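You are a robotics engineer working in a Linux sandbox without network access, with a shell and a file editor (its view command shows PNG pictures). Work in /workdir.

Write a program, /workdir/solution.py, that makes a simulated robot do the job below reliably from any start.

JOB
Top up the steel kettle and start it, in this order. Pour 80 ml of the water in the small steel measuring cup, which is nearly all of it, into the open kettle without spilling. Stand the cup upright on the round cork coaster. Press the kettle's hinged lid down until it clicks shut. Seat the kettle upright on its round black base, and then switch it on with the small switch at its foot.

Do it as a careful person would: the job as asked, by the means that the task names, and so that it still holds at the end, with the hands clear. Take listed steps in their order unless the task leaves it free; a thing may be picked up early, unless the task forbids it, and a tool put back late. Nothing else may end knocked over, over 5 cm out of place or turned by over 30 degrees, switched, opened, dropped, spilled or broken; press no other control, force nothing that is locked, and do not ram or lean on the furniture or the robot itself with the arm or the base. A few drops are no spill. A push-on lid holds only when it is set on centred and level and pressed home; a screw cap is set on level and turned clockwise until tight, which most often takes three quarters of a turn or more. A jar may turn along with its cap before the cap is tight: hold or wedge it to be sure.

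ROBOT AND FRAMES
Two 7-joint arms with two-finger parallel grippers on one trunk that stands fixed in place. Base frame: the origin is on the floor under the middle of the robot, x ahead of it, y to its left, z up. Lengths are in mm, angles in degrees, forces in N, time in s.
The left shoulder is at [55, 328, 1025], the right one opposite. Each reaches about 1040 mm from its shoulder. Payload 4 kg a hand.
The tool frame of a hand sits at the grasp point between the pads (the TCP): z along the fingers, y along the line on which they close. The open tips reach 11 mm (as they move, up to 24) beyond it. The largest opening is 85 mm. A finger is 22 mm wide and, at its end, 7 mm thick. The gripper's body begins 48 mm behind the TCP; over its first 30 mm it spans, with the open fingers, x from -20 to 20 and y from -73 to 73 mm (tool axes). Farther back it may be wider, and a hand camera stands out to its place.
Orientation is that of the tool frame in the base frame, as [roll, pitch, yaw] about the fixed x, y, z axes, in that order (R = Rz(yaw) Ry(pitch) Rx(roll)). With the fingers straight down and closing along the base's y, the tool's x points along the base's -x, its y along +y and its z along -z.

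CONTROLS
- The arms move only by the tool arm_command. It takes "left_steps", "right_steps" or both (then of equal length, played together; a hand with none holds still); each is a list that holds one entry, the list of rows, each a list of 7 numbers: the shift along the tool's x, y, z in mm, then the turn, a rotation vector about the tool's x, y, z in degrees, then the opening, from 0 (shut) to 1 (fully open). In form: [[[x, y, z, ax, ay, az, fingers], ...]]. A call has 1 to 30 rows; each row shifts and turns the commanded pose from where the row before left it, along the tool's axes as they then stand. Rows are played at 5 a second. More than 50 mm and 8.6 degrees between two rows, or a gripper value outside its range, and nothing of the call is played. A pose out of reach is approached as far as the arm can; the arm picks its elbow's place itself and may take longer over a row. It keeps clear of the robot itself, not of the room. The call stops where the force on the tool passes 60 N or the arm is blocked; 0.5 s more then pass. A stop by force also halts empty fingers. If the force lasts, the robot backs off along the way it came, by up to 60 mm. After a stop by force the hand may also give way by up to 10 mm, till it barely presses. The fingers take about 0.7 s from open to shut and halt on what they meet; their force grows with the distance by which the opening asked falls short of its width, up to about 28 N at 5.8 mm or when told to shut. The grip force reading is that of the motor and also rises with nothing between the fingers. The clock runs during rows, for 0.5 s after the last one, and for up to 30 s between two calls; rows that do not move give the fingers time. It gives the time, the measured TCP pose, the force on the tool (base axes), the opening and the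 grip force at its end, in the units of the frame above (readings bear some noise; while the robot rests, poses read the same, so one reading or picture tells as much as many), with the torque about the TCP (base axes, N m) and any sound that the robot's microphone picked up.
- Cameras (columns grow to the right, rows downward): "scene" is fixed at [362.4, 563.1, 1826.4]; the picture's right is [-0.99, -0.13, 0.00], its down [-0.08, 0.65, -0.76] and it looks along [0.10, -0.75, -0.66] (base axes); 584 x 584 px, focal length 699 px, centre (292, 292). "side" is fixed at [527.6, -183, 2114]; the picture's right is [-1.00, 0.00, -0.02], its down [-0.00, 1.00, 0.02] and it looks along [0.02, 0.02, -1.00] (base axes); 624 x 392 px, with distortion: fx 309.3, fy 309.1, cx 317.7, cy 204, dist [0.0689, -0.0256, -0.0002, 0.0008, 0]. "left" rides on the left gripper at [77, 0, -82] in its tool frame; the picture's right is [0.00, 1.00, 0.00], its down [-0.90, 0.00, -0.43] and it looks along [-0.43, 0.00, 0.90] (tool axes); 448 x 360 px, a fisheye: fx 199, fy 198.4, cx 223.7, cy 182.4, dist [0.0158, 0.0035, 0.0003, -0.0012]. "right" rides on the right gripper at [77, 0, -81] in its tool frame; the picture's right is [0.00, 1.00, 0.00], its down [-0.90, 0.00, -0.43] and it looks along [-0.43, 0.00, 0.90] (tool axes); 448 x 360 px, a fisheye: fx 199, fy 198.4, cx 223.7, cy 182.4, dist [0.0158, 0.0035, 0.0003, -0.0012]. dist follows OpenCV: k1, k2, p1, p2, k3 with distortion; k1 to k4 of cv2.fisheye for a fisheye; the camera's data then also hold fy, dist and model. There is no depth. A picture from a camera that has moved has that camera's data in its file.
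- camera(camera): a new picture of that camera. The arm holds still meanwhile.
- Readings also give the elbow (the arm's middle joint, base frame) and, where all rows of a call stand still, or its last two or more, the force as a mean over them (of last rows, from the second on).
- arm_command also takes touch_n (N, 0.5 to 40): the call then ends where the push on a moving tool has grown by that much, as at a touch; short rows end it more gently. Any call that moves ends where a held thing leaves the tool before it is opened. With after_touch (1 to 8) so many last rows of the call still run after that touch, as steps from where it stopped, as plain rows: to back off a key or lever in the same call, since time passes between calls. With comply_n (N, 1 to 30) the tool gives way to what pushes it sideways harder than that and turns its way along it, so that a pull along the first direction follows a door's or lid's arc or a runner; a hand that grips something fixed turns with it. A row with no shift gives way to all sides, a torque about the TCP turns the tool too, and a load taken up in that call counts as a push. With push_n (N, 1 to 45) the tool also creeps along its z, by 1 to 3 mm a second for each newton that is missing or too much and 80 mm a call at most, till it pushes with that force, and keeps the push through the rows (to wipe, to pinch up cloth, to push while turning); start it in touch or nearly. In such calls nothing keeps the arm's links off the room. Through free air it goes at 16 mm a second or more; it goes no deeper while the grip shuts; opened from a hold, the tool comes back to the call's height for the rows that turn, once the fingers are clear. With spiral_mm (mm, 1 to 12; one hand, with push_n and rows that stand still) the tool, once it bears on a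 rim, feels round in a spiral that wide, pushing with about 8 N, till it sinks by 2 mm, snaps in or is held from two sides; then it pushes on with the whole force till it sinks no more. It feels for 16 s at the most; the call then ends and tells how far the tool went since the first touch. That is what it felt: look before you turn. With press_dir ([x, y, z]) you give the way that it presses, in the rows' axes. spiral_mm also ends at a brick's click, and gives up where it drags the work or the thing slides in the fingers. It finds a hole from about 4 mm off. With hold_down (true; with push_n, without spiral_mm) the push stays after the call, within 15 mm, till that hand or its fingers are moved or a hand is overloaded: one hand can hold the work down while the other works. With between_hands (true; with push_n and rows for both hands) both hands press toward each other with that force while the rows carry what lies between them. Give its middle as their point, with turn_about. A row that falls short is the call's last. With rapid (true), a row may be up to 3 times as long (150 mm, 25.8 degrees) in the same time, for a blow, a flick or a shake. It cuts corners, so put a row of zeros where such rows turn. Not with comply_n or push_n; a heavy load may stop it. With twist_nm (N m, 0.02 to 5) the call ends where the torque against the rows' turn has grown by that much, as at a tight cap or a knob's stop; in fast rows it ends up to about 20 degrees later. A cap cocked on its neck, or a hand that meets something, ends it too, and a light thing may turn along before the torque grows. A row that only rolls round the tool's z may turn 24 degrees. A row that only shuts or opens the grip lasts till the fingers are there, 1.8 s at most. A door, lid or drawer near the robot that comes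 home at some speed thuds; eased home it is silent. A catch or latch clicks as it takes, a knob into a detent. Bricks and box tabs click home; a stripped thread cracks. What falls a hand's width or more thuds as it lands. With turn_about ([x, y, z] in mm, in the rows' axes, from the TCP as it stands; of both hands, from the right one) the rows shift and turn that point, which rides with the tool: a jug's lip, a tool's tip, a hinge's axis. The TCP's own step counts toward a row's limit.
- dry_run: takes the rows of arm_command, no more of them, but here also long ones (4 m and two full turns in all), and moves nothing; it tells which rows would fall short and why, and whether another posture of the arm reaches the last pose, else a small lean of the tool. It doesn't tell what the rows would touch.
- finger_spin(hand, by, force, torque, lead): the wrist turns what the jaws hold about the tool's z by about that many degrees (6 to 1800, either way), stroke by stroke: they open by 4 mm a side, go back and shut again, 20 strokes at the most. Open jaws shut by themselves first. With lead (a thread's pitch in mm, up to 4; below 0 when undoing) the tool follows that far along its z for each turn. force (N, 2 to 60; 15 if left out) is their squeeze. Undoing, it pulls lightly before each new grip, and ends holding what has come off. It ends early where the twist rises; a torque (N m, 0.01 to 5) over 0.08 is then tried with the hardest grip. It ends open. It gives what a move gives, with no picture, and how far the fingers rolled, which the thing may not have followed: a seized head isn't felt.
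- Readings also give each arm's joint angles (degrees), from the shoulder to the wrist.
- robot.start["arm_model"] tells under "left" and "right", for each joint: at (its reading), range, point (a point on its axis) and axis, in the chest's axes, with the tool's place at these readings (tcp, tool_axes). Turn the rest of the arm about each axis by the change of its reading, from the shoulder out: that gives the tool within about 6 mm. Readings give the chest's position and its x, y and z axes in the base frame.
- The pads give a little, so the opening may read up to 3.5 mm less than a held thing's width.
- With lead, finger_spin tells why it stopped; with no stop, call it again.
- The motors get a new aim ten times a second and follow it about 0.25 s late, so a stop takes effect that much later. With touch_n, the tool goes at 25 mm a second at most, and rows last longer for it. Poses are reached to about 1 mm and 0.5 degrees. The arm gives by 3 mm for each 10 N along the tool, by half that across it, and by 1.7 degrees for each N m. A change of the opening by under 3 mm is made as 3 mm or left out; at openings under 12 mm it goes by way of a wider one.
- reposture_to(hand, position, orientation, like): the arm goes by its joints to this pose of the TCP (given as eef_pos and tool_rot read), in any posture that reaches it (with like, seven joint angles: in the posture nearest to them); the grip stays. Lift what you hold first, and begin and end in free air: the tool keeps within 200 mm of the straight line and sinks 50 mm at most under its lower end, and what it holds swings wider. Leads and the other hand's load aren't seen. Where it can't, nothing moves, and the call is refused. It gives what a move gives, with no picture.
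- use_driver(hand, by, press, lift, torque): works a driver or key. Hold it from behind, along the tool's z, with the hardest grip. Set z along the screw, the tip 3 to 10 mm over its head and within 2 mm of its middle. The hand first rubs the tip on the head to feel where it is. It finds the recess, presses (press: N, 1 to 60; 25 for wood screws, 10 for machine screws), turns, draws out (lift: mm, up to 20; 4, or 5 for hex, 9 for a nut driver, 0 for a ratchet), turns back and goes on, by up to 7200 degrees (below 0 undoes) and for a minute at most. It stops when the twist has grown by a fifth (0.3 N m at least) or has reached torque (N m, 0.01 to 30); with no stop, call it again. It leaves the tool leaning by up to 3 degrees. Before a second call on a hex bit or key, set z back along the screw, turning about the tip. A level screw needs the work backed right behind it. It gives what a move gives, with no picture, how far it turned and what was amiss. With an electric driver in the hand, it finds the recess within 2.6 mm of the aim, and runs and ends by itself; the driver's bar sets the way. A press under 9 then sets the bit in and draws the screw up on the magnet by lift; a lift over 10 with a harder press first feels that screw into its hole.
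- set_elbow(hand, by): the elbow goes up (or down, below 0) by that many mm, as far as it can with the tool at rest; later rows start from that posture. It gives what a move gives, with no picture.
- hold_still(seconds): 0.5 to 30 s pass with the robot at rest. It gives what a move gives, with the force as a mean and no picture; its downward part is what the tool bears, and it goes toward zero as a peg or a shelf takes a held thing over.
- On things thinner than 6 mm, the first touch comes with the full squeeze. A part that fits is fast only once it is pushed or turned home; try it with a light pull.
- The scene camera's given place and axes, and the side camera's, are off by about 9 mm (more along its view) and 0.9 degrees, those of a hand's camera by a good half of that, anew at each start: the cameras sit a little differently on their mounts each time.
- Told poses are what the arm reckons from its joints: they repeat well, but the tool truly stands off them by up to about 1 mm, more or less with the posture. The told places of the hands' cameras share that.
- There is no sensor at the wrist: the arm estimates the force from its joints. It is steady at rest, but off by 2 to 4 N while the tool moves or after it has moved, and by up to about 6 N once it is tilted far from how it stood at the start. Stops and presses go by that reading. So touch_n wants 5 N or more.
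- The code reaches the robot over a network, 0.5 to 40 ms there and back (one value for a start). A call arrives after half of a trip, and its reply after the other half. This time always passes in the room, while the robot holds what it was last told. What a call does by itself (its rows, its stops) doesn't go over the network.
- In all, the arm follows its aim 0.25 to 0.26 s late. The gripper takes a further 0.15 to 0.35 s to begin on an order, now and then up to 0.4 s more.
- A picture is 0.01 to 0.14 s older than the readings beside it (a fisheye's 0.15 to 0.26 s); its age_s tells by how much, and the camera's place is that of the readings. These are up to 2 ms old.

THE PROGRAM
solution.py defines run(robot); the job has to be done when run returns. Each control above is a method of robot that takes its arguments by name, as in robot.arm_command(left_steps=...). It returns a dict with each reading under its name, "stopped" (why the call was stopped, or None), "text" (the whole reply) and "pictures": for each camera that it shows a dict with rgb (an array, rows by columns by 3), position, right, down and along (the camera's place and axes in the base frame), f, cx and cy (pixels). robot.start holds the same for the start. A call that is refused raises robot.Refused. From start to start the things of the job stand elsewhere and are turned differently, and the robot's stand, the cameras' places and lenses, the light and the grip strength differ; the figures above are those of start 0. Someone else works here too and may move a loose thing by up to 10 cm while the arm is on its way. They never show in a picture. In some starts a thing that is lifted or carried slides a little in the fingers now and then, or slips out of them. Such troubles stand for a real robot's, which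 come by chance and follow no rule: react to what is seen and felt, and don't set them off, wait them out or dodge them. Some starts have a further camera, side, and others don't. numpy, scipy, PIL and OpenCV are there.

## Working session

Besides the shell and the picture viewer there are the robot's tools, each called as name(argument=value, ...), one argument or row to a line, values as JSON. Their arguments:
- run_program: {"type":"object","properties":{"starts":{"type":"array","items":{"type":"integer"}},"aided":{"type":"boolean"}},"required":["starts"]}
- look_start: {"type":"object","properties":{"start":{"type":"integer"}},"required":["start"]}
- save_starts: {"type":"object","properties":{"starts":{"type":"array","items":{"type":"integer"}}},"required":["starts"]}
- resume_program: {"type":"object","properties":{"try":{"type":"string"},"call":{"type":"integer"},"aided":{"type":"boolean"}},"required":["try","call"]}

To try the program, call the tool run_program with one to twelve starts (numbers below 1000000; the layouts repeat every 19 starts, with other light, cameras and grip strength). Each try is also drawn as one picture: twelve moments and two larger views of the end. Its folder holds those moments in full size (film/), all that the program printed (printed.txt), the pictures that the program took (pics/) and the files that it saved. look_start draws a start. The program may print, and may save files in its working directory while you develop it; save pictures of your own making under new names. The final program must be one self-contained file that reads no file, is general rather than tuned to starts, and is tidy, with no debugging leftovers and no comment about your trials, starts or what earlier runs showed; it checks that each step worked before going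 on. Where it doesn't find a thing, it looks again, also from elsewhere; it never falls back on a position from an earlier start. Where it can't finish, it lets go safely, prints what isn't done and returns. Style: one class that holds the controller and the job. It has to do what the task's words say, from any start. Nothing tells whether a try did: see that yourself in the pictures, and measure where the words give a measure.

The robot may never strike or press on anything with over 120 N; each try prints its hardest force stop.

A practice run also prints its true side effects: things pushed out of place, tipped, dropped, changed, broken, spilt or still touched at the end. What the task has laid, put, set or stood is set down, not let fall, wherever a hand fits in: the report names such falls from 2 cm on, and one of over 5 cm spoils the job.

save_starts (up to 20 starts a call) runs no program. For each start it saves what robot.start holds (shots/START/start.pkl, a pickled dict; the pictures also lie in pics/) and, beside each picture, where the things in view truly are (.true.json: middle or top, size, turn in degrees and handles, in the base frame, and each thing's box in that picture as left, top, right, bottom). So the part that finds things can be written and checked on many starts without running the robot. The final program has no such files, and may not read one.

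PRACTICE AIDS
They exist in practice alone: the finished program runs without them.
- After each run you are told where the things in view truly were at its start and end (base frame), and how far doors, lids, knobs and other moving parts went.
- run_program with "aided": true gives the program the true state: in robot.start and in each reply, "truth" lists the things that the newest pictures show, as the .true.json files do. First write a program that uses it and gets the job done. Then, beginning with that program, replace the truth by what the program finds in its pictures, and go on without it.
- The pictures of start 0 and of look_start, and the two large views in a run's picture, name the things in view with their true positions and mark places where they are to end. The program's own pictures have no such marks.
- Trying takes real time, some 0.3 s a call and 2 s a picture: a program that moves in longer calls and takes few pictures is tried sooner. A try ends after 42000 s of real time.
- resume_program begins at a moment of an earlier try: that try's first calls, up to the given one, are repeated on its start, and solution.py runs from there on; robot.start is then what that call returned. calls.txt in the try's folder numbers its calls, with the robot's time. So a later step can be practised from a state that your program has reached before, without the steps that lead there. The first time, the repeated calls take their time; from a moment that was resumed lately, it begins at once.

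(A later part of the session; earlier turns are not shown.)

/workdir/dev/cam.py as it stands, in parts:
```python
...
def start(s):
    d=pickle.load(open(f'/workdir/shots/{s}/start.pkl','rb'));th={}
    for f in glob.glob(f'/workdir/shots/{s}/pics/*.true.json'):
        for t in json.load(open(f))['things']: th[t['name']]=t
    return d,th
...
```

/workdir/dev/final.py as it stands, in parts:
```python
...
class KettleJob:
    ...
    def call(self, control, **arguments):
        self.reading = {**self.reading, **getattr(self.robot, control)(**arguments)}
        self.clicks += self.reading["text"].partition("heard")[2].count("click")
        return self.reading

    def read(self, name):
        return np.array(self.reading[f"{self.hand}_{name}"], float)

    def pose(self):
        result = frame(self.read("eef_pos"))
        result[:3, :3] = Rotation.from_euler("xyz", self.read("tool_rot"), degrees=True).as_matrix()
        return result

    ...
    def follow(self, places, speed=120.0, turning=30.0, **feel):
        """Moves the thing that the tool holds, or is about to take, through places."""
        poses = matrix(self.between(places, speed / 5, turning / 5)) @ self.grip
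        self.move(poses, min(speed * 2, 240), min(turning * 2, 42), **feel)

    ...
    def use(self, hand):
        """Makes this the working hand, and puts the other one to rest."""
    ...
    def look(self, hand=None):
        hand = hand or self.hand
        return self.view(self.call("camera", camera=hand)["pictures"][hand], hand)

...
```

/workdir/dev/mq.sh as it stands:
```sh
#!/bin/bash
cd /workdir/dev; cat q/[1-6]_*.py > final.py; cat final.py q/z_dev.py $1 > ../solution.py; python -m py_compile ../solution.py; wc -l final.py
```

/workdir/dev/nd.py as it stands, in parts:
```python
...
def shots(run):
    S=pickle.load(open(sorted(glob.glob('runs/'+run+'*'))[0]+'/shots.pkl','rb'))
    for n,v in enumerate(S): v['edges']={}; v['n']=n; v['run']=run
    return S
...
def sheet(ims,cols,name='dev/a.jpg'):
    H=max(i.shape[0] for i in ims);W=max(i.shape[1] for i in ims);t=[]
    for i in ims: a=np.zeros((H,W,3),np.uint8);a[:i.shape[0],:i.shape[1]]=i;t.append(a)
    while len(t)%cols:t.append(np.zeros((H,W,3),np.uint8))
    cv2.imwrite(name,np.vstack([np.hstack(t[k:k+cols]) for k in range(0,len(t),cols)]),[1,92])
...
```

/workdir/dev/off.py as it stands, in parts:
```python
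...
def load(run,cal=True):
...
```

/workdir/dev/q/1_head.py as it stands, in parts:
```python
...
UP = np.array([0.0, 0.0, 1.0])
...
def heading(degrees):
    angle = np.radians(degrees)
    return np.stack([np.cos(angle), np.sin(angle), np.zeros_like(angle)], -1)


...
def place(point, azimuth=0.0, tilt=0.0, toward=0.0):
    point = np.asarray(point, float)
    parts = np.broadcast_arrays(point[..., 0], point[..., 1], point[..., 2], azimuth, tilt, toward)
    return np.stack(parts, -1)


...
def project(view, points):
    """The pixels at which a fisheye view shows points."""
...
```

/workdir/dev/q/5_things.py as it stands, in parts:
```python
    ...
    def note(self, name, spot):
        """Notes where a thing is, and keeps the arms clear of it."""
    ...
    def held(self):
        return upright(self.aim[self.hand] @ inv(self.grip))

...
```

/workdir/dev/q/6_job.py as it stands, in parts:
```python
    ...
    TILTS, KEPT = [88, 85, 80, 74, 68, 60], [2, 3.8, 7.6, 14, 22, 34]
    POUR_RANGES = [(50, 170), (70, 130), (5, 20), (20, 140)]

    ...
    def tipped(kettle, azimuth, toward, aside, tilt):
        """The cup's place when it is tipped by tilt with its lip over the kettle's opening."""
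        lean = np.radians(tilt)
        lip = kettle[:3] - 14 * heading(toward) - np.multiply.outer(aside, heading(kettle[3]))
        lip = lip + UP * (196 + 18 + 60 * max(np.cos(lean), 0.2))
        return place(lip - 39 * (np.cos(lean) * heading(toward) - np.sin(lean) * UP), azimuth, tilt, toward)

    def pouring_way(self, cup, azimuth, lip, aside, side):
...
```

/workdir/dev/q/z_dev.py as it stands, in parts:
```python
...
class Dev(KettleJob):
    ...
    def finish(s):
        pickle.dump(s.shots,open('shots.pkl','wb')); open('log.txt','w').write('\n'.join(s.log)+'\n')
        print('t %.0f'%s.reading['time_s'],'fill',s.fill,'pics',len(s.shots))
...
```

View /workdir/dev/a.jpg

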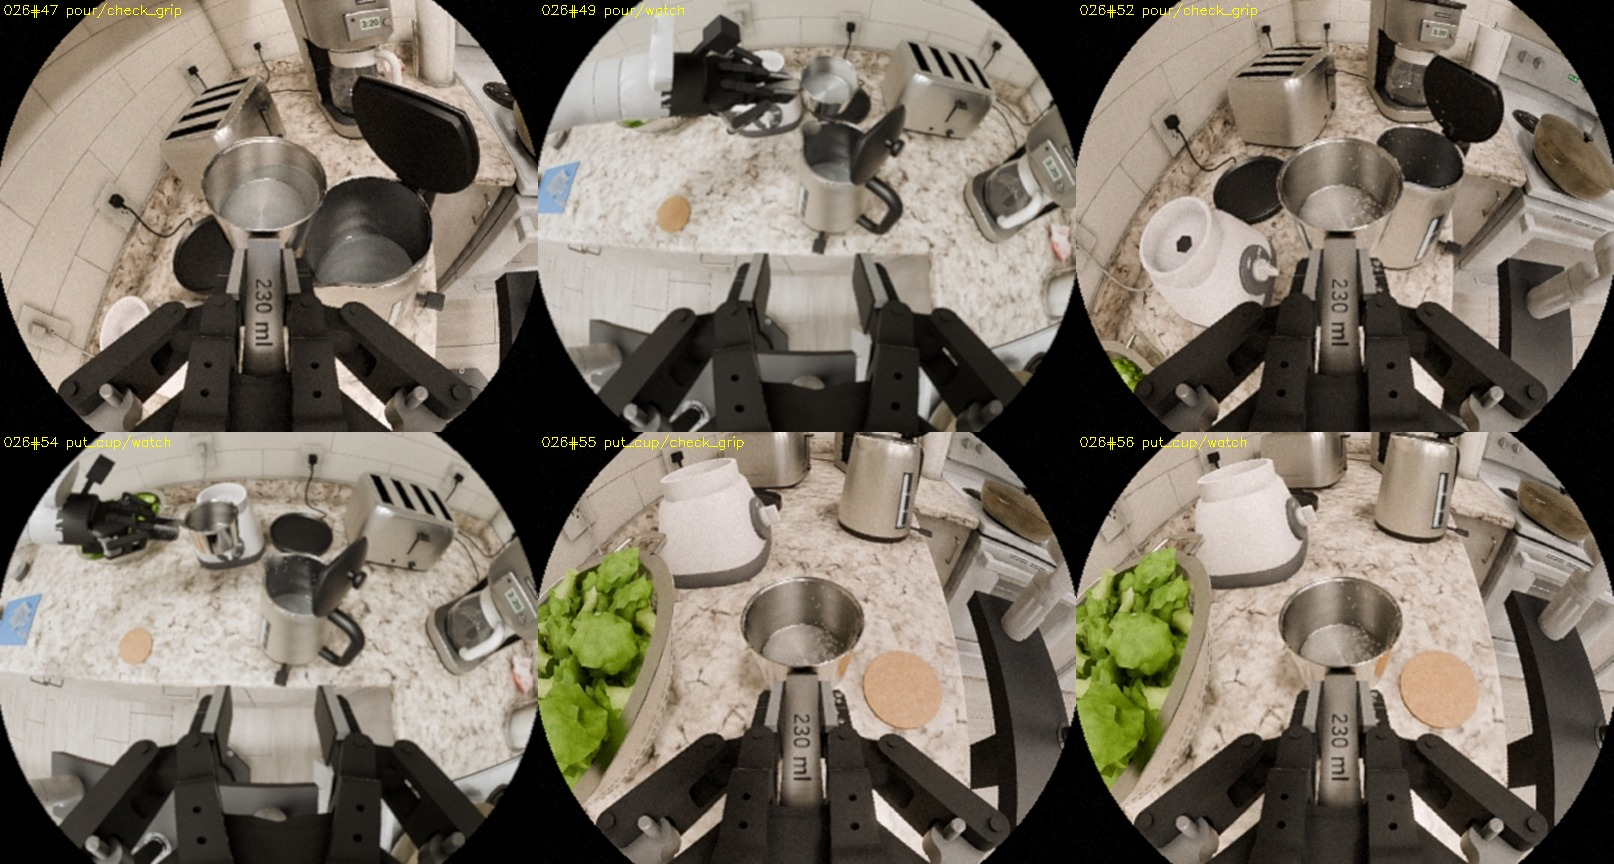

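```bash
cd /workdir; awk '($2>285 && $2<395)' runs/026_start57/calls.txt | paste - - - - | cut -c1-140; echo 'def run(robot): pass' > solution.py
```

```text
119 290.0 s reposture_to	120 290.0 s camera	121 291.0 s arm_command	122 293.6 s reposture_to
123 293.6 s camera	124 297.4 s arm_command	125 299.2 s arm_command	126 304.1 s arm_command
127 305.4 s arm_command	128 306.9 s arm_command	129 310.6 s reposture_to	130 311.3 s arm_command
131 313.9 s reposture_to	132 316.3 s reposture_to	133 316.3 s camera	134 316.6 s camera
135 316.6 s camera	136 319.1 s arm_command	137 322.3 s reposture_to	138 324.4 s reposture_to
139 327.8 s reposture_to	140 331.0 s reposture_to	141 331.0 s camera	142 334.1 s arm_command
143 334.1 s camera	144 335.5 s arm_command	145 336.6 s arm_command	146 338.6 s hold_still
147 338.6 s camera	148 343.8 s arm_command	149 345.9 s hold_still	150 345.9 s camera
151 346.0 s camera	152 346.0 s camera	153 349.2 s arm_command	154 351.8 s arm_command
155 351.8 s camera	156 351.9 s camera	157 351.9 s camera	158 352.9 s camera
159 352.9 s camera	160 359.2 s arm_command	161 365.4 s arm_command	162 369.9 s hold_still
163 375.1 s arm_command	164 377.4 s arm_command	165 377.5 s camera	166 377.6 s camera
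167 377.6 s camera	168 381.9 s arm_command	169 381.9 s camera	170 382.0 s camera
171 382.0 s camera	172 385.4 s arm_command	173 387.3 s arm_command	174 388.6 s arm_command
175 390.1 s arm_command	176 391.6 s arm_command		
```

resume_program(
  try="026_start57",
  call=159,
)

```text
start 57: the program ran to its end; ended at 353 s after 0 calls; force stops 0; side effects: measuring cup is still touched; picture: runs/027_start57/film.png
truly, at the start (base frame, mm): measuring cup middle [484.0, -205.0, 940.0], turned -1.0 degrees; kettle middle [515.0, -399.0, 1012.0], turned -133.0 degrees; cork coaster middle [504.0, -3.0, 916.0], turned 170.0 degrees; kettle lid middle [500.0, -415.0, 1170.0], turned to 81.9 degrees (shut 0.0, open 82.0); kettle base top [841.0, -416.0, 931.0], turned 180.0 degrees; kettle switch middle [428.0, -351.0, 936.0], turned to -0.0 degrees (shut 0.0, open 14.0); knotted salt sachet middle [525.0, 435.0, 955.0], turned 180.0 degrees; blender base dial middle [717.0, -232.0, 984.0], turned to 0.0 degrees (shut 0.0, open 140.0); crumpled freezer bag middle [620.0, 590.0, 931.0], turned 180.0 degrees; broccoli floret middle [732.0, 137.0, 1052.0], turned -104.0 degrees; coffee maker brew button middle [460.0, -750.0, 1186.0], slid to -0.0 (shut 0.0, open 3.0); small cutting board middle [610.0, 635.0, 916.0], turned -180.0 degrees; broccoli floret middle [733.0, 101.0, 1013.0], turned -31.0 degrees
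truly, at the end (base frame, mm): measuring cup middle [598.0, -314.0, 1171.0], turned 103.0 degrees; kettle middle [515.0, -399.0, 1012.0], turned -133.0 degrees; cork coaster middle [504.0, -3.0, 916.0], turned 170.0 degrees; kettle lid middle [500.0, -415.0, 1170.0], turned to 81.9 degrees (shut 0.0, open 82.0); kettle base top [841.0, -416.0, 931.0], turned 180.0 degrees; kettle switch middle [428.0, -351.0, 936.0], turned to -0.0 degrees (shut 0.0, open 14.0); blender base dial middle [717.0, -232.0, 984.0], turned to 0.0 degrees (shut 0.0, open 140.0); blender base middle [815.0, -215.0, 996.0], turned -80.0 degrees; broccoli floret middle [791.0, -6.0, 1037.0], turned 105.0 degrees; broccoli floret middle [761.0, 21.0, 1022.0], turned 12.0 degrees; kettle base middle [841.0, -416.0, 925.0], turned -150.0 degrees; broccoli floret middle [824.0, -4.0, 1005.0], turned -75.0 degrees; broccoli floret middle [780.0, 22.0, 981.0], turned -123.0 degrees; broccoli floret middle [762.0, 66.0, 1032.0], turned -129.0 degrees; broccoli floret middle [750.0, 57.0, 988.0], turned 165.0 degrees; broccoli floret middle [867.0, 2.0, 1011.0], turned -158.0 degrees
truly, parts that move: kettle lid turns from 0 (shut) to 82 (open) degrees: 81.9 at the start, 81.9 to 81.9 on the way, 81.9 at the end; kettle switch turns from 0 (shut) to 14 (open) degrees: -0 at the start, -0 to -0 on the way, -0 at the end; blender base dial turns from 0 (shut) to 140 (open) degrees: 0 at the start, 0 to 0 on the way, 0 at the end; coffee maker brew button slides from 0 (shut) to 3 (open) mm: -0 at the start, -0 to -0 on the way, -0 at the end; breakfast top drawer slides from 0 (shut) to 400 (open) mm: 0 at the start, 0 to 0 on the way, 0 at the end
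```

```bash
cd /workdir; cat > solution.py <<'E'
def run(robot):
    robot.camera(camera="right")
E
```

```text
(no output)
```

resume_program(
  try="026_start57",
  call=160,
)

```text
start 57: the program ran to its end; ended at 359 s after 1 calls; force stops 0; side effects: measuring cup tipped; spilled 7 ml or g; measuring cup is still touched; something was spilt; picture: runs/028_start57/film.png
truly, at the start (base frame, mm): measuring cup middle [484.0, -205.0, 940.0], turned -1.0 degrees; kettle middle [515.0, -399.0, 1012.0], turned -133.0 degrees; cork coaster middle [504.0, -3.0, 916.0], turned 170.0 degrees; kettle lid middle [500.0, -415.0, 1170.0], turned to 81.9 degrees (shut 0.0, open 82.0); kettle base top [841.0, -416.0, 931.0], turned 180.0 degrees; kettle switch middle [428.0, -351.0, 936.0], turned to -0.0 degrees (shut 0.0, open 14.0); knotted salt sachet middle [525.0, 435.0, 955.0], turned 180.0 degrees; blender base dial middle [717.0, -232.0, 984.0], turned to 0.0 degrees (shut 0.0, open 140.0); crumpled freezer bag middle [620.0, 590.0, 931.0], turned 180.0 degrees; broccoli floret middle [732.0, 137.0, 1052.0], turned -104.0 degrees; coffee maker brew button middle [460.0, -750.0, 1186.0], slid to -0.0 (shut 0.0, open 3.0); small cutting board middle [610.0, 635.0, 916.0], turned -180.0 degrees; broccoli floret middle [733.0, 101.0, 1013.0], turned -31.0 degrees
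truly, at the end (base frame, mm): measuring cup middle [598.0, -314.0, 1177.0], turned 100.0 degrees; kettle middle [515.0, -399.0, 1012.0], turned -133.0 degrees; cork coaster middle [504.0, -3.0, 916.0], turned 170.0 degrees; kettle lid middle [500.0, -415.0, 1170.0], turned to 81.9 degrees (shut 0.0, open 82.0); kettle base top [841.0, -416.0, 931.0], turned 180.0 degrees; kettle switch middle [428.0, -351.0, 936.0], turned to 0.0 degrees (shut 0.0, open 14.0); blender base dial middle [717.0, -232.0, 984.0], turned to 0.0 degrees (shut 0.0, open 140.0); blender base middle [815.0, -215.0, 996.0], turned -80.0 degrees; broccoli floret middle [791.0, -6.0, 1037.0], turned 105.0 degrees; broccoli floret middle [761.0, 21.0, 1022.0], turned 12.0 degrees; kettle base middle [841.0, -416.0, 925.0], turned -150.0 degrees; broccoli floret middle [824.0, -4.0, 1005.0], turned -75.0 degrees; broccoli floret middle [780.0, 22.0, 981.0], turned -123.0 degrees; broccoli floret middle [762.0, 66.0, 1032.0], turned -129.0 degrees; broccoli floret middle [750.0, 57.0, 988.0], turned 165.0 degrees; broccoli floret middle [867.0, 2.0, 1011.0], turned -158.0 degrees
truly, parts that move: kettle lid turns from 0 (shut) to 82 (open) degrees: 81.9 at the start, 81.9 to 81.9 on the way, 81.9 at the end; kettle switch turns from 0 (shut) to 14 (open) degrees: -0 at the start, -0 to -0 on the way, 0 at the end; blender base dial turns from 0 (shut) to 140 (open) degrees: 0 at the start, 0 to 0 on the way, 0 at the end; coffee maker brew button slides from 0 (shut) to 3 (open) mm: -0 at the start, -0 to -0 on the way, -0 at the end
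```

```bash
cd /workdir; ls runs/028_start57/* | head -30; python - <<'E'
import cv2,numpy as np,glob
a=cv2.imread(sorted(glob.glob('runs/028_start57/film/*.png'))[-1]); b=cv2.imread(sorted(glob.glob('runs/028_start57/pics/*right.png'))[-1])
f=cv2.imread('runs/028_start57/film.png'); print(a.shape,b.shape,f.shape)
cv2.imwrite('dev/a.jpg',np.hstack([cv2.resize(a[:,120:520],(800,800),interpolation=cv2.INTER_CUBIC),cv2.resize(b[30:230,150:350],(800,800),interpolation=cv2.INTER_CUBIC)]))
E
```

```text
runs/028_start57/calls.txt
runs/028_start57/film.png
runs/028_start57/printed.txt
runs/028_start57/solution.py

runs/028_start57/film:
00_353s.png
01_353s.png
02_353s.png
03_353s.png
04_353s.png
05_353s.png
06_359s.png
07_359s.png
08_359s.png
09_359s.png
10_359s.png
11_359s.png

runs/028_start57/pics:
191_right.json
191_right.png
(400, 640, 3) (360, 448, 3) (1000, 1280, 3)
```

View /workdir/dev/a.jpg

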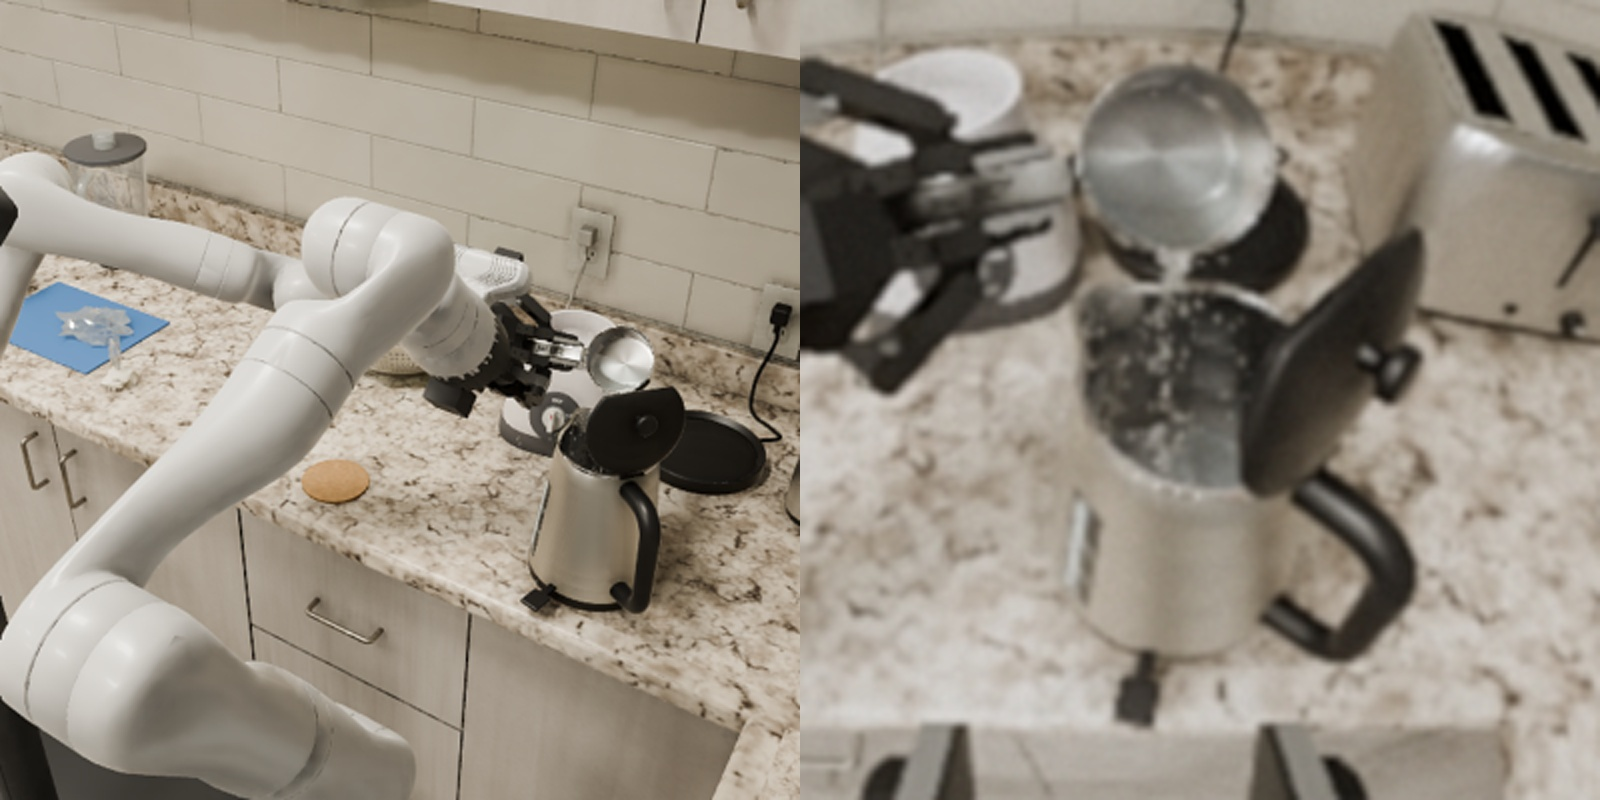

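save_starts(
  starts=[57,60],
)

```text
shots/57: start.pkl, pics/000_scene.true.json, pics/000_right.true.json, pics/000_left.true.json, pics/000_side.true.json
shots/60: start.pkl, pics/000_scene.true.json, pics/000_right.true.json, pics/000_left.true.json, pics/000_side.true.json
```

```bash
cd /workdir; cat > dev/res.py <<'E'
class Shim:
    def __init__(s,robot,start): s._r=robot; s.start=start
    def __getattr__(s,n): return getattr(s._r,n)
def restore(robot,run,n,hand,cls=None):
    st=pickle.load(open('/workdir/shots/%s/start.pkl'%run.split('start')[1],'rb')); S=pickle.load(open('/workdir/runs/%s/shots.pkl'%run,'rb'))
    d=(cls or Dev)(Shim(robot,st)); v=S[n]; d.reading={**st,**v['read'],**robot.start}
    for h,k in (('left',2),('right',5)): d.correction[h]=inv(S[k]['told'])@S[k]['pose']
    for w in S[:n+1]:
        if 'survey' not in w['tag']: d.correction[w['hand']]=inv(w['told'])@w['pose']
    d.lid_open=v['lid']; d.grip=v['grip']; d.surveys=1
    for k,p in v['where'].items(): d.note(k,p)
    for d.hand in ('left','right'): d.aim[d.hand]=d.pose(); d.opening[d.hand]=float(d.read('grip_width')) if d.read('finger_force')<5 else 0
    d.hand=hand; d.use(hand); return d
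E
cat > dev/x2.py <<'E'
def run(robot):
    d=restore(robot,'026_start57',51,'left'); d.trail=[d.pose()]
    az,lip,aside=103,84,19; k=d.where['kettle']
    try:
        for t in (36,42,46,50,54,58,62,68,75,82):
            d.follow([d.held() if 0 else d.tipped(k,az,az+lip,aside,t-1),d.tipped(k,az,az+lip,aside,t)],turning=4); d.look()
        d.call('hold_still',seconds=3); d.look()
        d.follow([d.tipped(k,az,az+lip,aside,t) for t in (82,60,40,20,0)]); d.look()
    finally: d.finish()
E
dev/mq.sh "res.py x2.py"
```

```text
1022 final.py
```

resume_program(
  try="026_start57",
  call=159,
)

```text
start 57: the program ran to its end; ended at 377 s after 24 calls; force stops 0; side effects: spilled 10 ml or g; measuring cup is still touched; something was spilt; picture: runs/030_start57/film.png
truly, at the start (base frame, mm): measuring cup middle [484.0, -205.0, 940.0], turned -1.0 degrees; kettle middle [515.0, -399.0, 1012.0], turned -133.0 degrees; cork coaster middle [504.0, -3.0, 916.0], turned 170.0 degrees; kettle lid middle [500.0, -415.0, 1170.0], turned to 81.9 degrees (shut 0.0, open 82.0); kettle base top [841.0, -416.0, 931.0], turned 180.0 degrees; kettle switch middle [428.0, -351.0, 936.0], turned to -0.0 degrees (shut 0.0, open 14.0); knotted salt sachet middle [525.0, 435.0, 955.0], turned 180.0 degrees; blender base dial middle [717.0, -232.0, 984.0], turned to 0.0 degrees (shut 0.0, open 140.0); crumpled freezer bag middle [620.0, 590.0, 931.0], turned 180.0 degrees; broccoli floret middle [732.0, 137.0, 1052.0], turned -104.0 degrees; coffee maker brew button middle [460.0, -750.0, 1186.0], slid to -0.0 (shut 0.0, open 3.0); small cutting board middle [610.0, 635.0, 916.0], turned -180.0 degrees; broccoli floret middle [733.0, 101.0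, 1013.0], turned -31.0 degrees
truly, at the end (base frame, mm): measuring cup middle [592.0, -314.0, 1162.0], turned 103.0 degrees; kettle middle [515.0, -399.0, 1012.0], turned -133.0 degrees; cork coaster middle [504.0, -3.0, 916.0], turned 170.0 degrees; kettle lid middle [500.0, -415.0, 1170.0], turned to 81.8 degrees (shut 0.0, open 82.0); kettle base top [841.0, -416.0, 931.0], turned 180.0 degrees; kettle switch middle [428.0, -351.0, 936.0], turned to 0.0 degrees (shut 0.0, open 14.0); blender base dial middle [717.0, -232.0, 984.0], turned to 0.0 degrees (shut 0.0, open 140.0); blender base middle [815.0, -215.0, 996.0], turned -80.0 degrees; broccoli floret middle [791.0, -6.0, 1037.0], turned 105.0 degrees; broccoli floret middle [761.0, 21.0, 1022.0], turned 12.0 degrees; kettle base middle [841.0, -416.0, 925.0], turned -150.0 degrees; broccoli floret middle [824.0, -4.0, 1005.0], turned -75.0 degrees; broccoli floret middle [780.0, 22.0, 981.0], turned -123.0 degrees; broccoli floret middle [762.0, 66.0, 1032.0], turned -129.0 degrees; broccoli floret middle [750.0, 57.0, 988.0], turned 165.0 degrees; broccoli floret middle [867.0, 2.0, 1011.0], turned -158.0 degrees
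truly, parts that move: kettle lid turns from 0 (shut) to 82 (open) degrees: 81.9 at the start, 81.8 to 81.9 on the way, 81.8 at the end; kettle switch turns from 0 (shut) to 14 (open) degrees: -0 at the start, -0 to -0 on the way, 0 at the end; blender base dial turns from 0 (shut) to 140 (open) degrees: 0 at the start, 0 to 0 on the way, 0 at the end; coffee maker brew button slides from 0 (shut) to 3 (open) mm: -0 at the start, -0 to -0 on the way, -0 at the end
t 377 fill None pics 12
```

```bash
cd /workdir; cat > dev/h3.py <<'E'
exec(open('/workdir/dev/nd.py').read())
S=shots(sys.argv[1]); ims=[]
for v in S:
    R_=v['pose'][:3,:3]; up=R_.T@UP; a=np.degrees(np.arctan2(up[0],-up[1]))
    c=project(v,(v['where']['kettle'][:3]+215*UP)[None])[0]
    M=cv2.getRotationMatrix2D(tuple(map(float,c)),a,1.8); M[:,2]+=np.array([200,220])-c
    ims.append(cv2.warpAffine(v['rgb'][...,::-1],M,(400,400),flags=cv2.INTER_CUBIC))
sheet(ims,4)
E
python dev/h3.py 029
```

```text
Traceback (most recent call last):
  File "/workdir/dev/h3.py", line 2, in <module>
    S=shots(sys.argv[1]); ims=[]
  File "<string>", line 8, in shots
IndexError: list index out of range
```

View /workdir/dev/a.jpg

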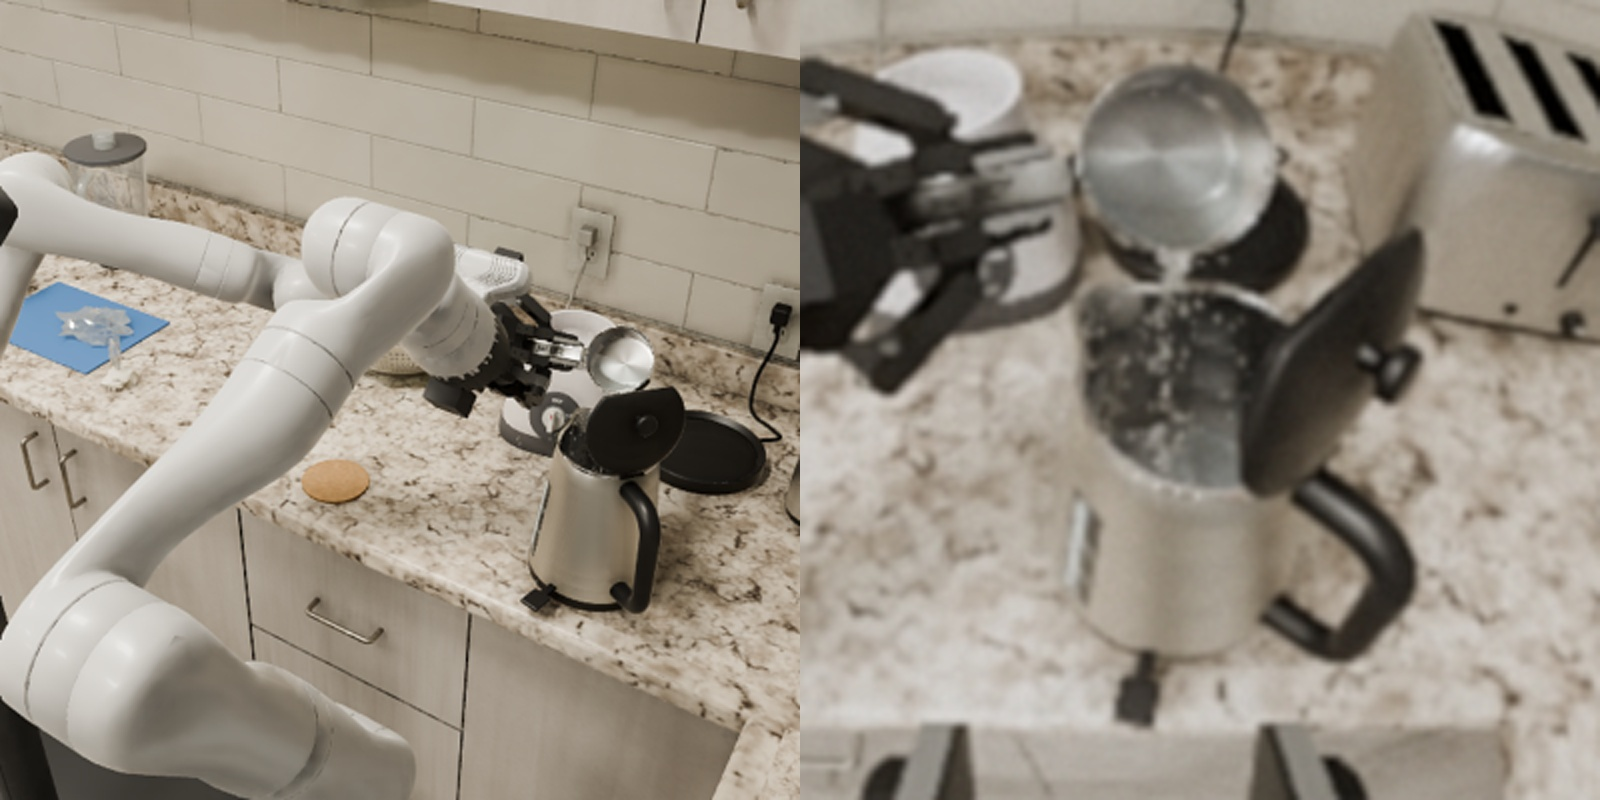

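```bash
cd /workdir; python dev/h3.py 030
```

```text
(no output)
```

View /workdir/dev/a.jpg

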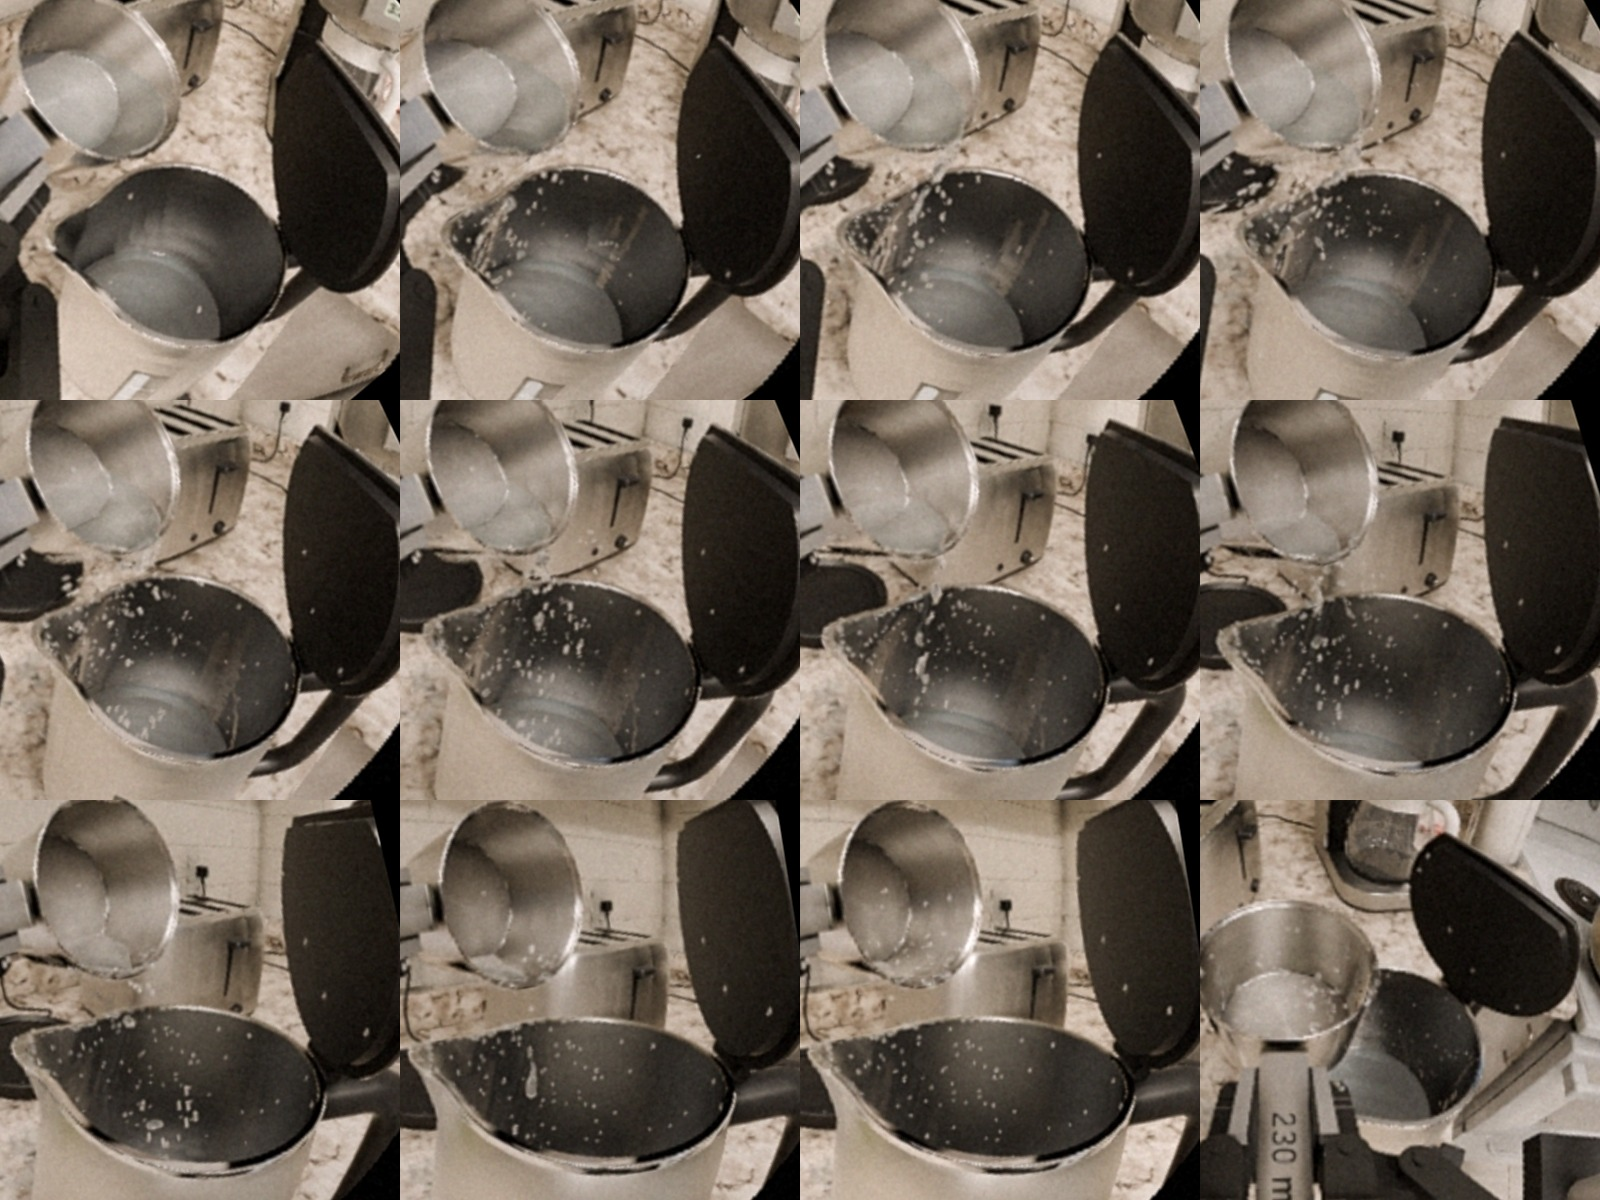

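```bash
cd /workdir; python - <<'E'
def sub(p,a,b):
    s=open(p).read(); assert s.count(a)==1,(p,a,s.count(a)); open(p,'w').write(s.replace(a,b))
J='dev/q/6_job.py'
sub(J,'''        """The cup's place when it is tipped by tilt with its lip over the kettle's opening."""
        lean = np.radians(tilt)
        lip = kettle[:3] - 14 * heading(toward) - np.multiply.outer(aside, heading(kettle[3]))
''','''        """The cup's place when it is tipped by tilt with its lip over the kettle's opening.

        While the wall is steep the water clings to it and falls backward, so the lip leads the middle."""
        lean = np.radians(tilt)
        lip = kettle[:3] + 28 * min(np.cos(lean), 0.7) * heading(toward) - np.multiply.outer(aside, heading(kettle[3]))
''')
sub(J,'(70, 130), (5, 20), (20, 140)]','(70, 130), (0, 8), (20, 140)]')
E
cat > dev/x2.py <<'E'
def run(robot):
    d=restore(robot,'026_start57',51,'left'); d.trail=[d.pose()]
    az,lip,aside=103,84,4; k=d.where['kettle']; t=az+lip
    tip=lambda a,b,r: d.follow([d.tipped(k,az,t,aside,x) for x in np.linspace(a,b,int(abs(a-b)/8)+2)],turning=r)
    try:
        d.follow([place(d.held()[:3],az,20,t),d.tipped(k,az,t,aside,20)],40); d.call('hold_still',seconds=1)
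        tip(20,47,6); d.look(); tip(47,82,6); d.look()
        d.call('hold_still',seconds=4); d.look()
        tip(82,0,20); d.look()
        c=d.held(); up=c[:3]+[0,230,0]
        d.follow([place(c[:3],az,0,t),place(up,az,0,t),place(up,az,110,t)],80,20); d.call('hold_still',seconds=5); d.look()
    finally: d.finish()
E
dev/mq.sh "res.py x2.py"
```

```text
1024 final.py
```

resume_program(
  try="026_start57",
  call=159,
)

```text
start 57: the program ran to its end; ended at 394 s after 15 calls; force stops 0; side effects: measuring cup tipped; measuring cup is still touched; picture: runs/031_start57/film.png
truly, at the start (base frame, mm): measuring cup middle [484.0, -205.0, 940.0], turned -1.0 degrees; kettle middle [515.0, -399.0, 1012.0], turned -133.0 degrees; cork coaster middle [504.0, -3.0, 916.0], turned 170.0 degrees; kettle lid middle [500.0, -415.0, 1170.0], turned to 81.9 degrees (shut 0.0, open 82.0); kettle base top [841.0, -416.0, 931.0], turned 180.0 degrees; kettle switch middle [428.0, -351.0, 936.0], turned to -0.0 degrees (shut 0.0, open 14.0); knotted salt sachet middle [525.0, 435.0, 955.0], turned 180.0 degrees; blender base dial middle [717.0, -232.0, 984.0], turned to 0.0 degrees (shut 0.0, open 140.0); crumpled freezer bag middle [620.0, 590.0, 931.0], turned 180.0 degrees; broccoli floret middle [732.0, 137.0, 1052.0], turned -104.0 degrees; coffee maker brew button middle [460.0, -750.0, 1186.0], slid to -0.0 (shut 0.0, open 3.0); small cutting board middle [610.0, 635.0, 916.0], turned -180.0 degrees; broccoli floret middle [733.0, 101.0, 1013.0], turned -31.0 degrees
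truly, at the end (base frame, mm): measuring cup middle [580.0, -90.0, 1196.0], turned 102.0 degrees; kettle middle [515.0, -399.0, 1012.0], turned -133.0 degrees; cork coaster middle [504.0, -3.0, 916.0], turned 170.0 degrees; kettle lid middle [500.0, -415.0, 1170.0], turned to 81.8 degrees (shut 0.0, open 82.0); kettle base top [841.0, -416.0, 931.0], turned 180.0 degrees; kettle switch middle [428.0, -351.0, 936.0], turned to 0.0 degrees (shut 0.0, open 14.0); broccoli floret middle [761.0, 21.0, 1022.0], turned 12.0 degrees; broccoli floret middle [791.0, -6.0, 1037.0], turned 105.0 degrees; broccoli floret middle [762.0, 66.0, 1032.0], turned -129.0 degrees; broccoli floret middle [732.0, 137.0, 1052.0], turned -104.0 degrees; broccoli floret middle [750.0, 57.0, 988.0], turned 165.0 degrees; broccoli floret middle [733.0, 101.0, 1013.0], turned -31.0 degrees; blender base dial middle [717.0, -232.0, 984.0], turned to 0.0 degrees (shut 0.0, open 140.0); broccoli floret middle [780.0, 22.0, 981.0], turned -123.0 degrees; broccoli floret middle [775.0, 114.0, 1038.0], turned 90.0 degrees; broccoli floret middle [802.0, 65.0, 1035.0], turned -165.0 degrees
truly, parts that move: kettle lid turns from 0 (shut) to 82 (open) degrees: 81.9 at the start, 81.8 to 81.9 on the way, 81.8 at the end; kettle switch turns from 0 (shut) to 14 (open) degrees: -0 at the start, -0 to -0 on the way, 0 at the end; blender base dial turns from 0 (shut) to 140 (open) degrees: 0 at the start, 0 to 0 on the way, 0 at the end; coffee maker brew button slides from 0 (shut) to 3 (open) mm: -0 at the start, -0 to -0 on the way, -0 at the end
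t 394 fill None pics 5
```

```bash
cd /workdir; python dev/h3.py $(ls runs | tail -1)
```

```text
(no output)
```

View /workdir/dev/a.jpg

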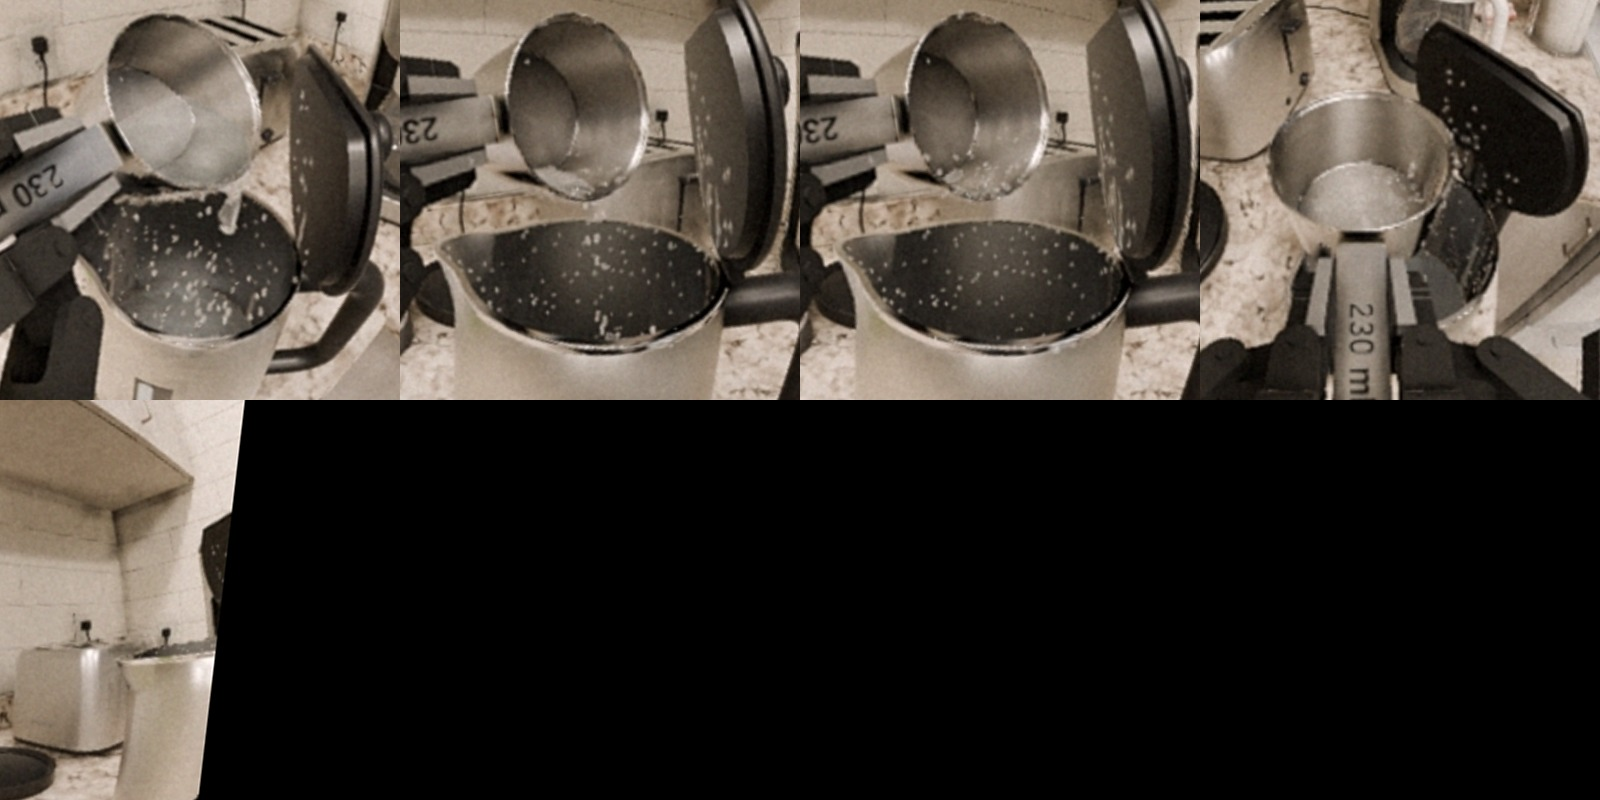

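```bash
cd /workdir; sed -i 's/tip(20,47,6); d.look(); tip(47,82,6); d.look()/tip(20,74,6)/; s/tip(82,0,20)/tip(74,0,20)/' dev/x2.py; dev/mq.sh "res.py x2.py"
```

```text
1024 final.py
```

resume_program(
  try="026_start57",
  call=159,
)

```text
start 57: the program ran to its end; ended at 392 s after 12 calls; force stops 0; side effects: measuring cup tipped; spilled 12 ml or g; measuring cup is still touched; something was spilt; picture: runs/032_start57/film.png
truly, at the start (base frame, mm): measuring cup middle [484.0, -205.0, 940.0], turned -1.0 degrees; kettle middle [515.0, -399.0, 1012.0], turned -133.0 degrees; cork coaster middle [504.0, -3.0, 916.0], turned 170.0 degrees; kettle lid middle [500.0, -415.0, 1170.0], turned to 81.9 degrees (shut 0.0, open 82.0); kettle base top [841.0, -416.0, 931.0], turned 180.0 degrees; kettle switch middle [428.0, -351.0, 936.0], turned to -0.0 degrees (shut 0.0, open 14.0); knotted salt sachet middle [525.0, 435.0, 955.0], turned 180.0 degrees; blender base dial middle [717.0, -232.0, 984.0], turned to 0.0 degrees (shut 0.0, open 140.0); crumpled freezer bag middle [620.0, 590.0, 931.0], turned 180.0 degrees; broccoli floret middle [732.0, 137.0, 1052.0], turned -104.0 degrees; coffee maker brew button middle [460.0, -750.0, 1186.0], slid to -0.0 (shut 0.0, open 3.0); small cutting board middle [610.0, 635.0, 916.0], turned -180.0 degrees; broccoli floret middle [733.0, 101.0, 1013.0], turned -31.0 degrees
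truly, at the end (base frame, mm): measuring cup middle [577.0, -93.0, 1194.0], turned 98.0 degrees; kettle middle [515.0, -399.0, 1012.0], turned -133.0 degrees; cork coaster middle [504.0, -3.0, 916.0], turned 170.0 degrees; kettle lid middle [500.0, -415.0, 1170.0], turned to 81.8 degrees (shut 0.0, open 82.0); kettle base top [841.0, -416.0, 931.0], turned 180.0 degrees; kettle switch middle [428.0, -351.0, 936.0], turned to 0.0 degrees (shut 0.0, open 14.0); broccoli floret middle [761.0, 21.0, 1022.0], turned 12.0 degrees; broccoli floret middle [791.0, -6.0, 1037.0], turned 105.0 degrees; broccoli floret middle [762.0, 66.0, 1032.0], turned -129.0 degrees; broccoli floret middle [732.0, 137.0, 1052.0], turned -104.0 degrees; broccoli floret middle [750.0, 57.0, 988.0], turned 165.0 degrees; broccoli floret middle [733.0, 101.0, 1013.0], turned -31.0 degrees; blender base dial middle [717.0, -232.0, 984.0], turned to 0.0 degrees (shut 0.0, open 140.0); broccoli floret middle [780.0, 22.0, 981.0], turned -123.0 degrees; broccoli floret middle [775.0, 114.0, 1038.0], turned 90.0 degrees; broccoli floret middle [802.0, 65.0, 1035.0], turned -165.0 degrees
truly, parts that move: kettle lid turns from 0 (shut) to 82 (open) degrees: 81.9 at the start, 81.8 to 81.9 on the way, 81.8 at the end; kettle switch turns from 0 (shut) to 14 (open) degrees: -0 at the start, -0 to -0 on the way, 0 at the end; blender base dial turns from 0 (shut) to 140 (open) degrees: 0 at the start, 0 to 0 on the way, 0 at the end; coffee maker brew button slides from 0 (shut) to 3 (open) mm: -0 at the start, -0 to -0 on the way, -0 at the end; breakfast top drawer slides from 0 (shut) to 400 (open) mm: 0 at the start, 0 to 0 on the way, 0 at the end
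t 392 fill None pics 3
```

```bash
cd /workdir; sed -i 's/kettle\[:3\] + 28 \* min/kettle[:3] + 16 * min/' solution.py; grep -c "16 \* min" solution.py
```

```text
1
```

resume_program(
  try="026_start57",
  call=159,
)

```text
start 57: the program ran to its end; ended at 392 s after 12 calls; force stops 0; side effects: measuring cup tipped; spilled 11 ml or g; measuring cup is still touched; something was spilt; picture: runs/033_start57/film.png
truly, at the start (base frame, mm): measuring cup middle [484.0, -205.0, 940.0], turned -1.0 degrees; kettle middle [515.0, -399.0, 1012.0], turned -133.0 degrees; cork coaster middle [504.0, -3.0, 916.0], turned 170.0 degrees; kettle lid middle [500.0, -415.0, 1170.0], turned to 81.9 degrees (shut 0.0, open 82.0); kettle base top [841.0, -416.0, 931.0], turned 180.0 degrees; kettle switch middle [428.0, -351.0, 936.0], turned to -0.0 degrees (shut 0.0, open 14.0); knotted salt sachet middle [525.0, 435.0, 955.0], turned 180.0 degrees; blender base dial middle [717.0, -232.0, 984.0], turned to 0.0 degrees (shut 0.0, open 140.0); crumpled freezer bag middle [620.0, 590.0, 931.0], turned 180.0 degrees; broccoli floret middle [732.0, 137.0, 1052.0], turned -104.0 degrees; coffee maker brew button middle [460.0, -750.0, 1186.0], slid to -0.0 (shut 0.0, open 3.0); small cutting board middle [610.0, 635.0, 916.0], turned -180.0 degrees; broccoli floret middle [733.0, 101.0, 1013.0], turned -31.0 degrees
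truly, at the end (base frame, mm): measuring cup middle [587.0, -91.0, 1195.0], turned 99.0 degrees; kettle middle [515.0, -399.0, 1012.0], turned -133.0 degrees; cork coaster middle [504.0, -3.0, 916.0], turned 170.0 degrees; kettle lid middle [500.0, -415.0, 1170.0], turned to 81.8 degrees (shut 0.0, open 82.0); kettle base top [841.0, -416.0, 931.0], turned 180.0 degrees; kettle switch middle [428.0, -351.0, 936.0], turned to 0.0 degrees (shut 0.0, open 14.0); broccoli floret middle [761.0, 21.0, 1022.0], turned 12.0 degrees; broccoli floret middle [791.0, -6.0, 1037.0], turned 105.0 degrees; broccoli floret middle [762.0, 66.0, 1032.0], turned -129.0 degrees; broccoli floret middle [732.0, 137.0, 1052.0], turned -104.0 degrees; broccoli floret middle [750.0, 57.0, 988.0], turned 165.0 degrees; broccoli floret middle [733.0, 101.0, 1013.0], turned -31.0 degrees; blender base dial middle [717.0, -232.0, 984.0], turned to 0.0 degrees (shut 0.0, open 140.0); broccoli floret middle [780.0, 22.0, 981.0], turned -123.0 degrees; broccoli floret middle [775.0, 114.0, 1038.0], turned 90.0 degrees; broccoli floret middle [802.0, 65.0, 1035.0], turned -165.0 degrees
truly, parts that move: kettle lid turns from 0 (shut) to 82 (open) degrees: 81.9 at the start, 81.8 to 81.9 on the way, 81.8 at the end; kettle switch turns from 0 (shut) to 14 (open) degrees: -0 at the start, -0 to -0 on the way, 0 at the end; blender base dial turns from 0 (shut) to 140 (open) degrees: 0 at the start, 0 to 0 on the way, 0 at the end; coffee maker brew button slides from 0 (shut) to 3 (open) mm: -0 at the start, -0 to -0 on the way, -0 at the end
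t 392 fill None pics 3
```

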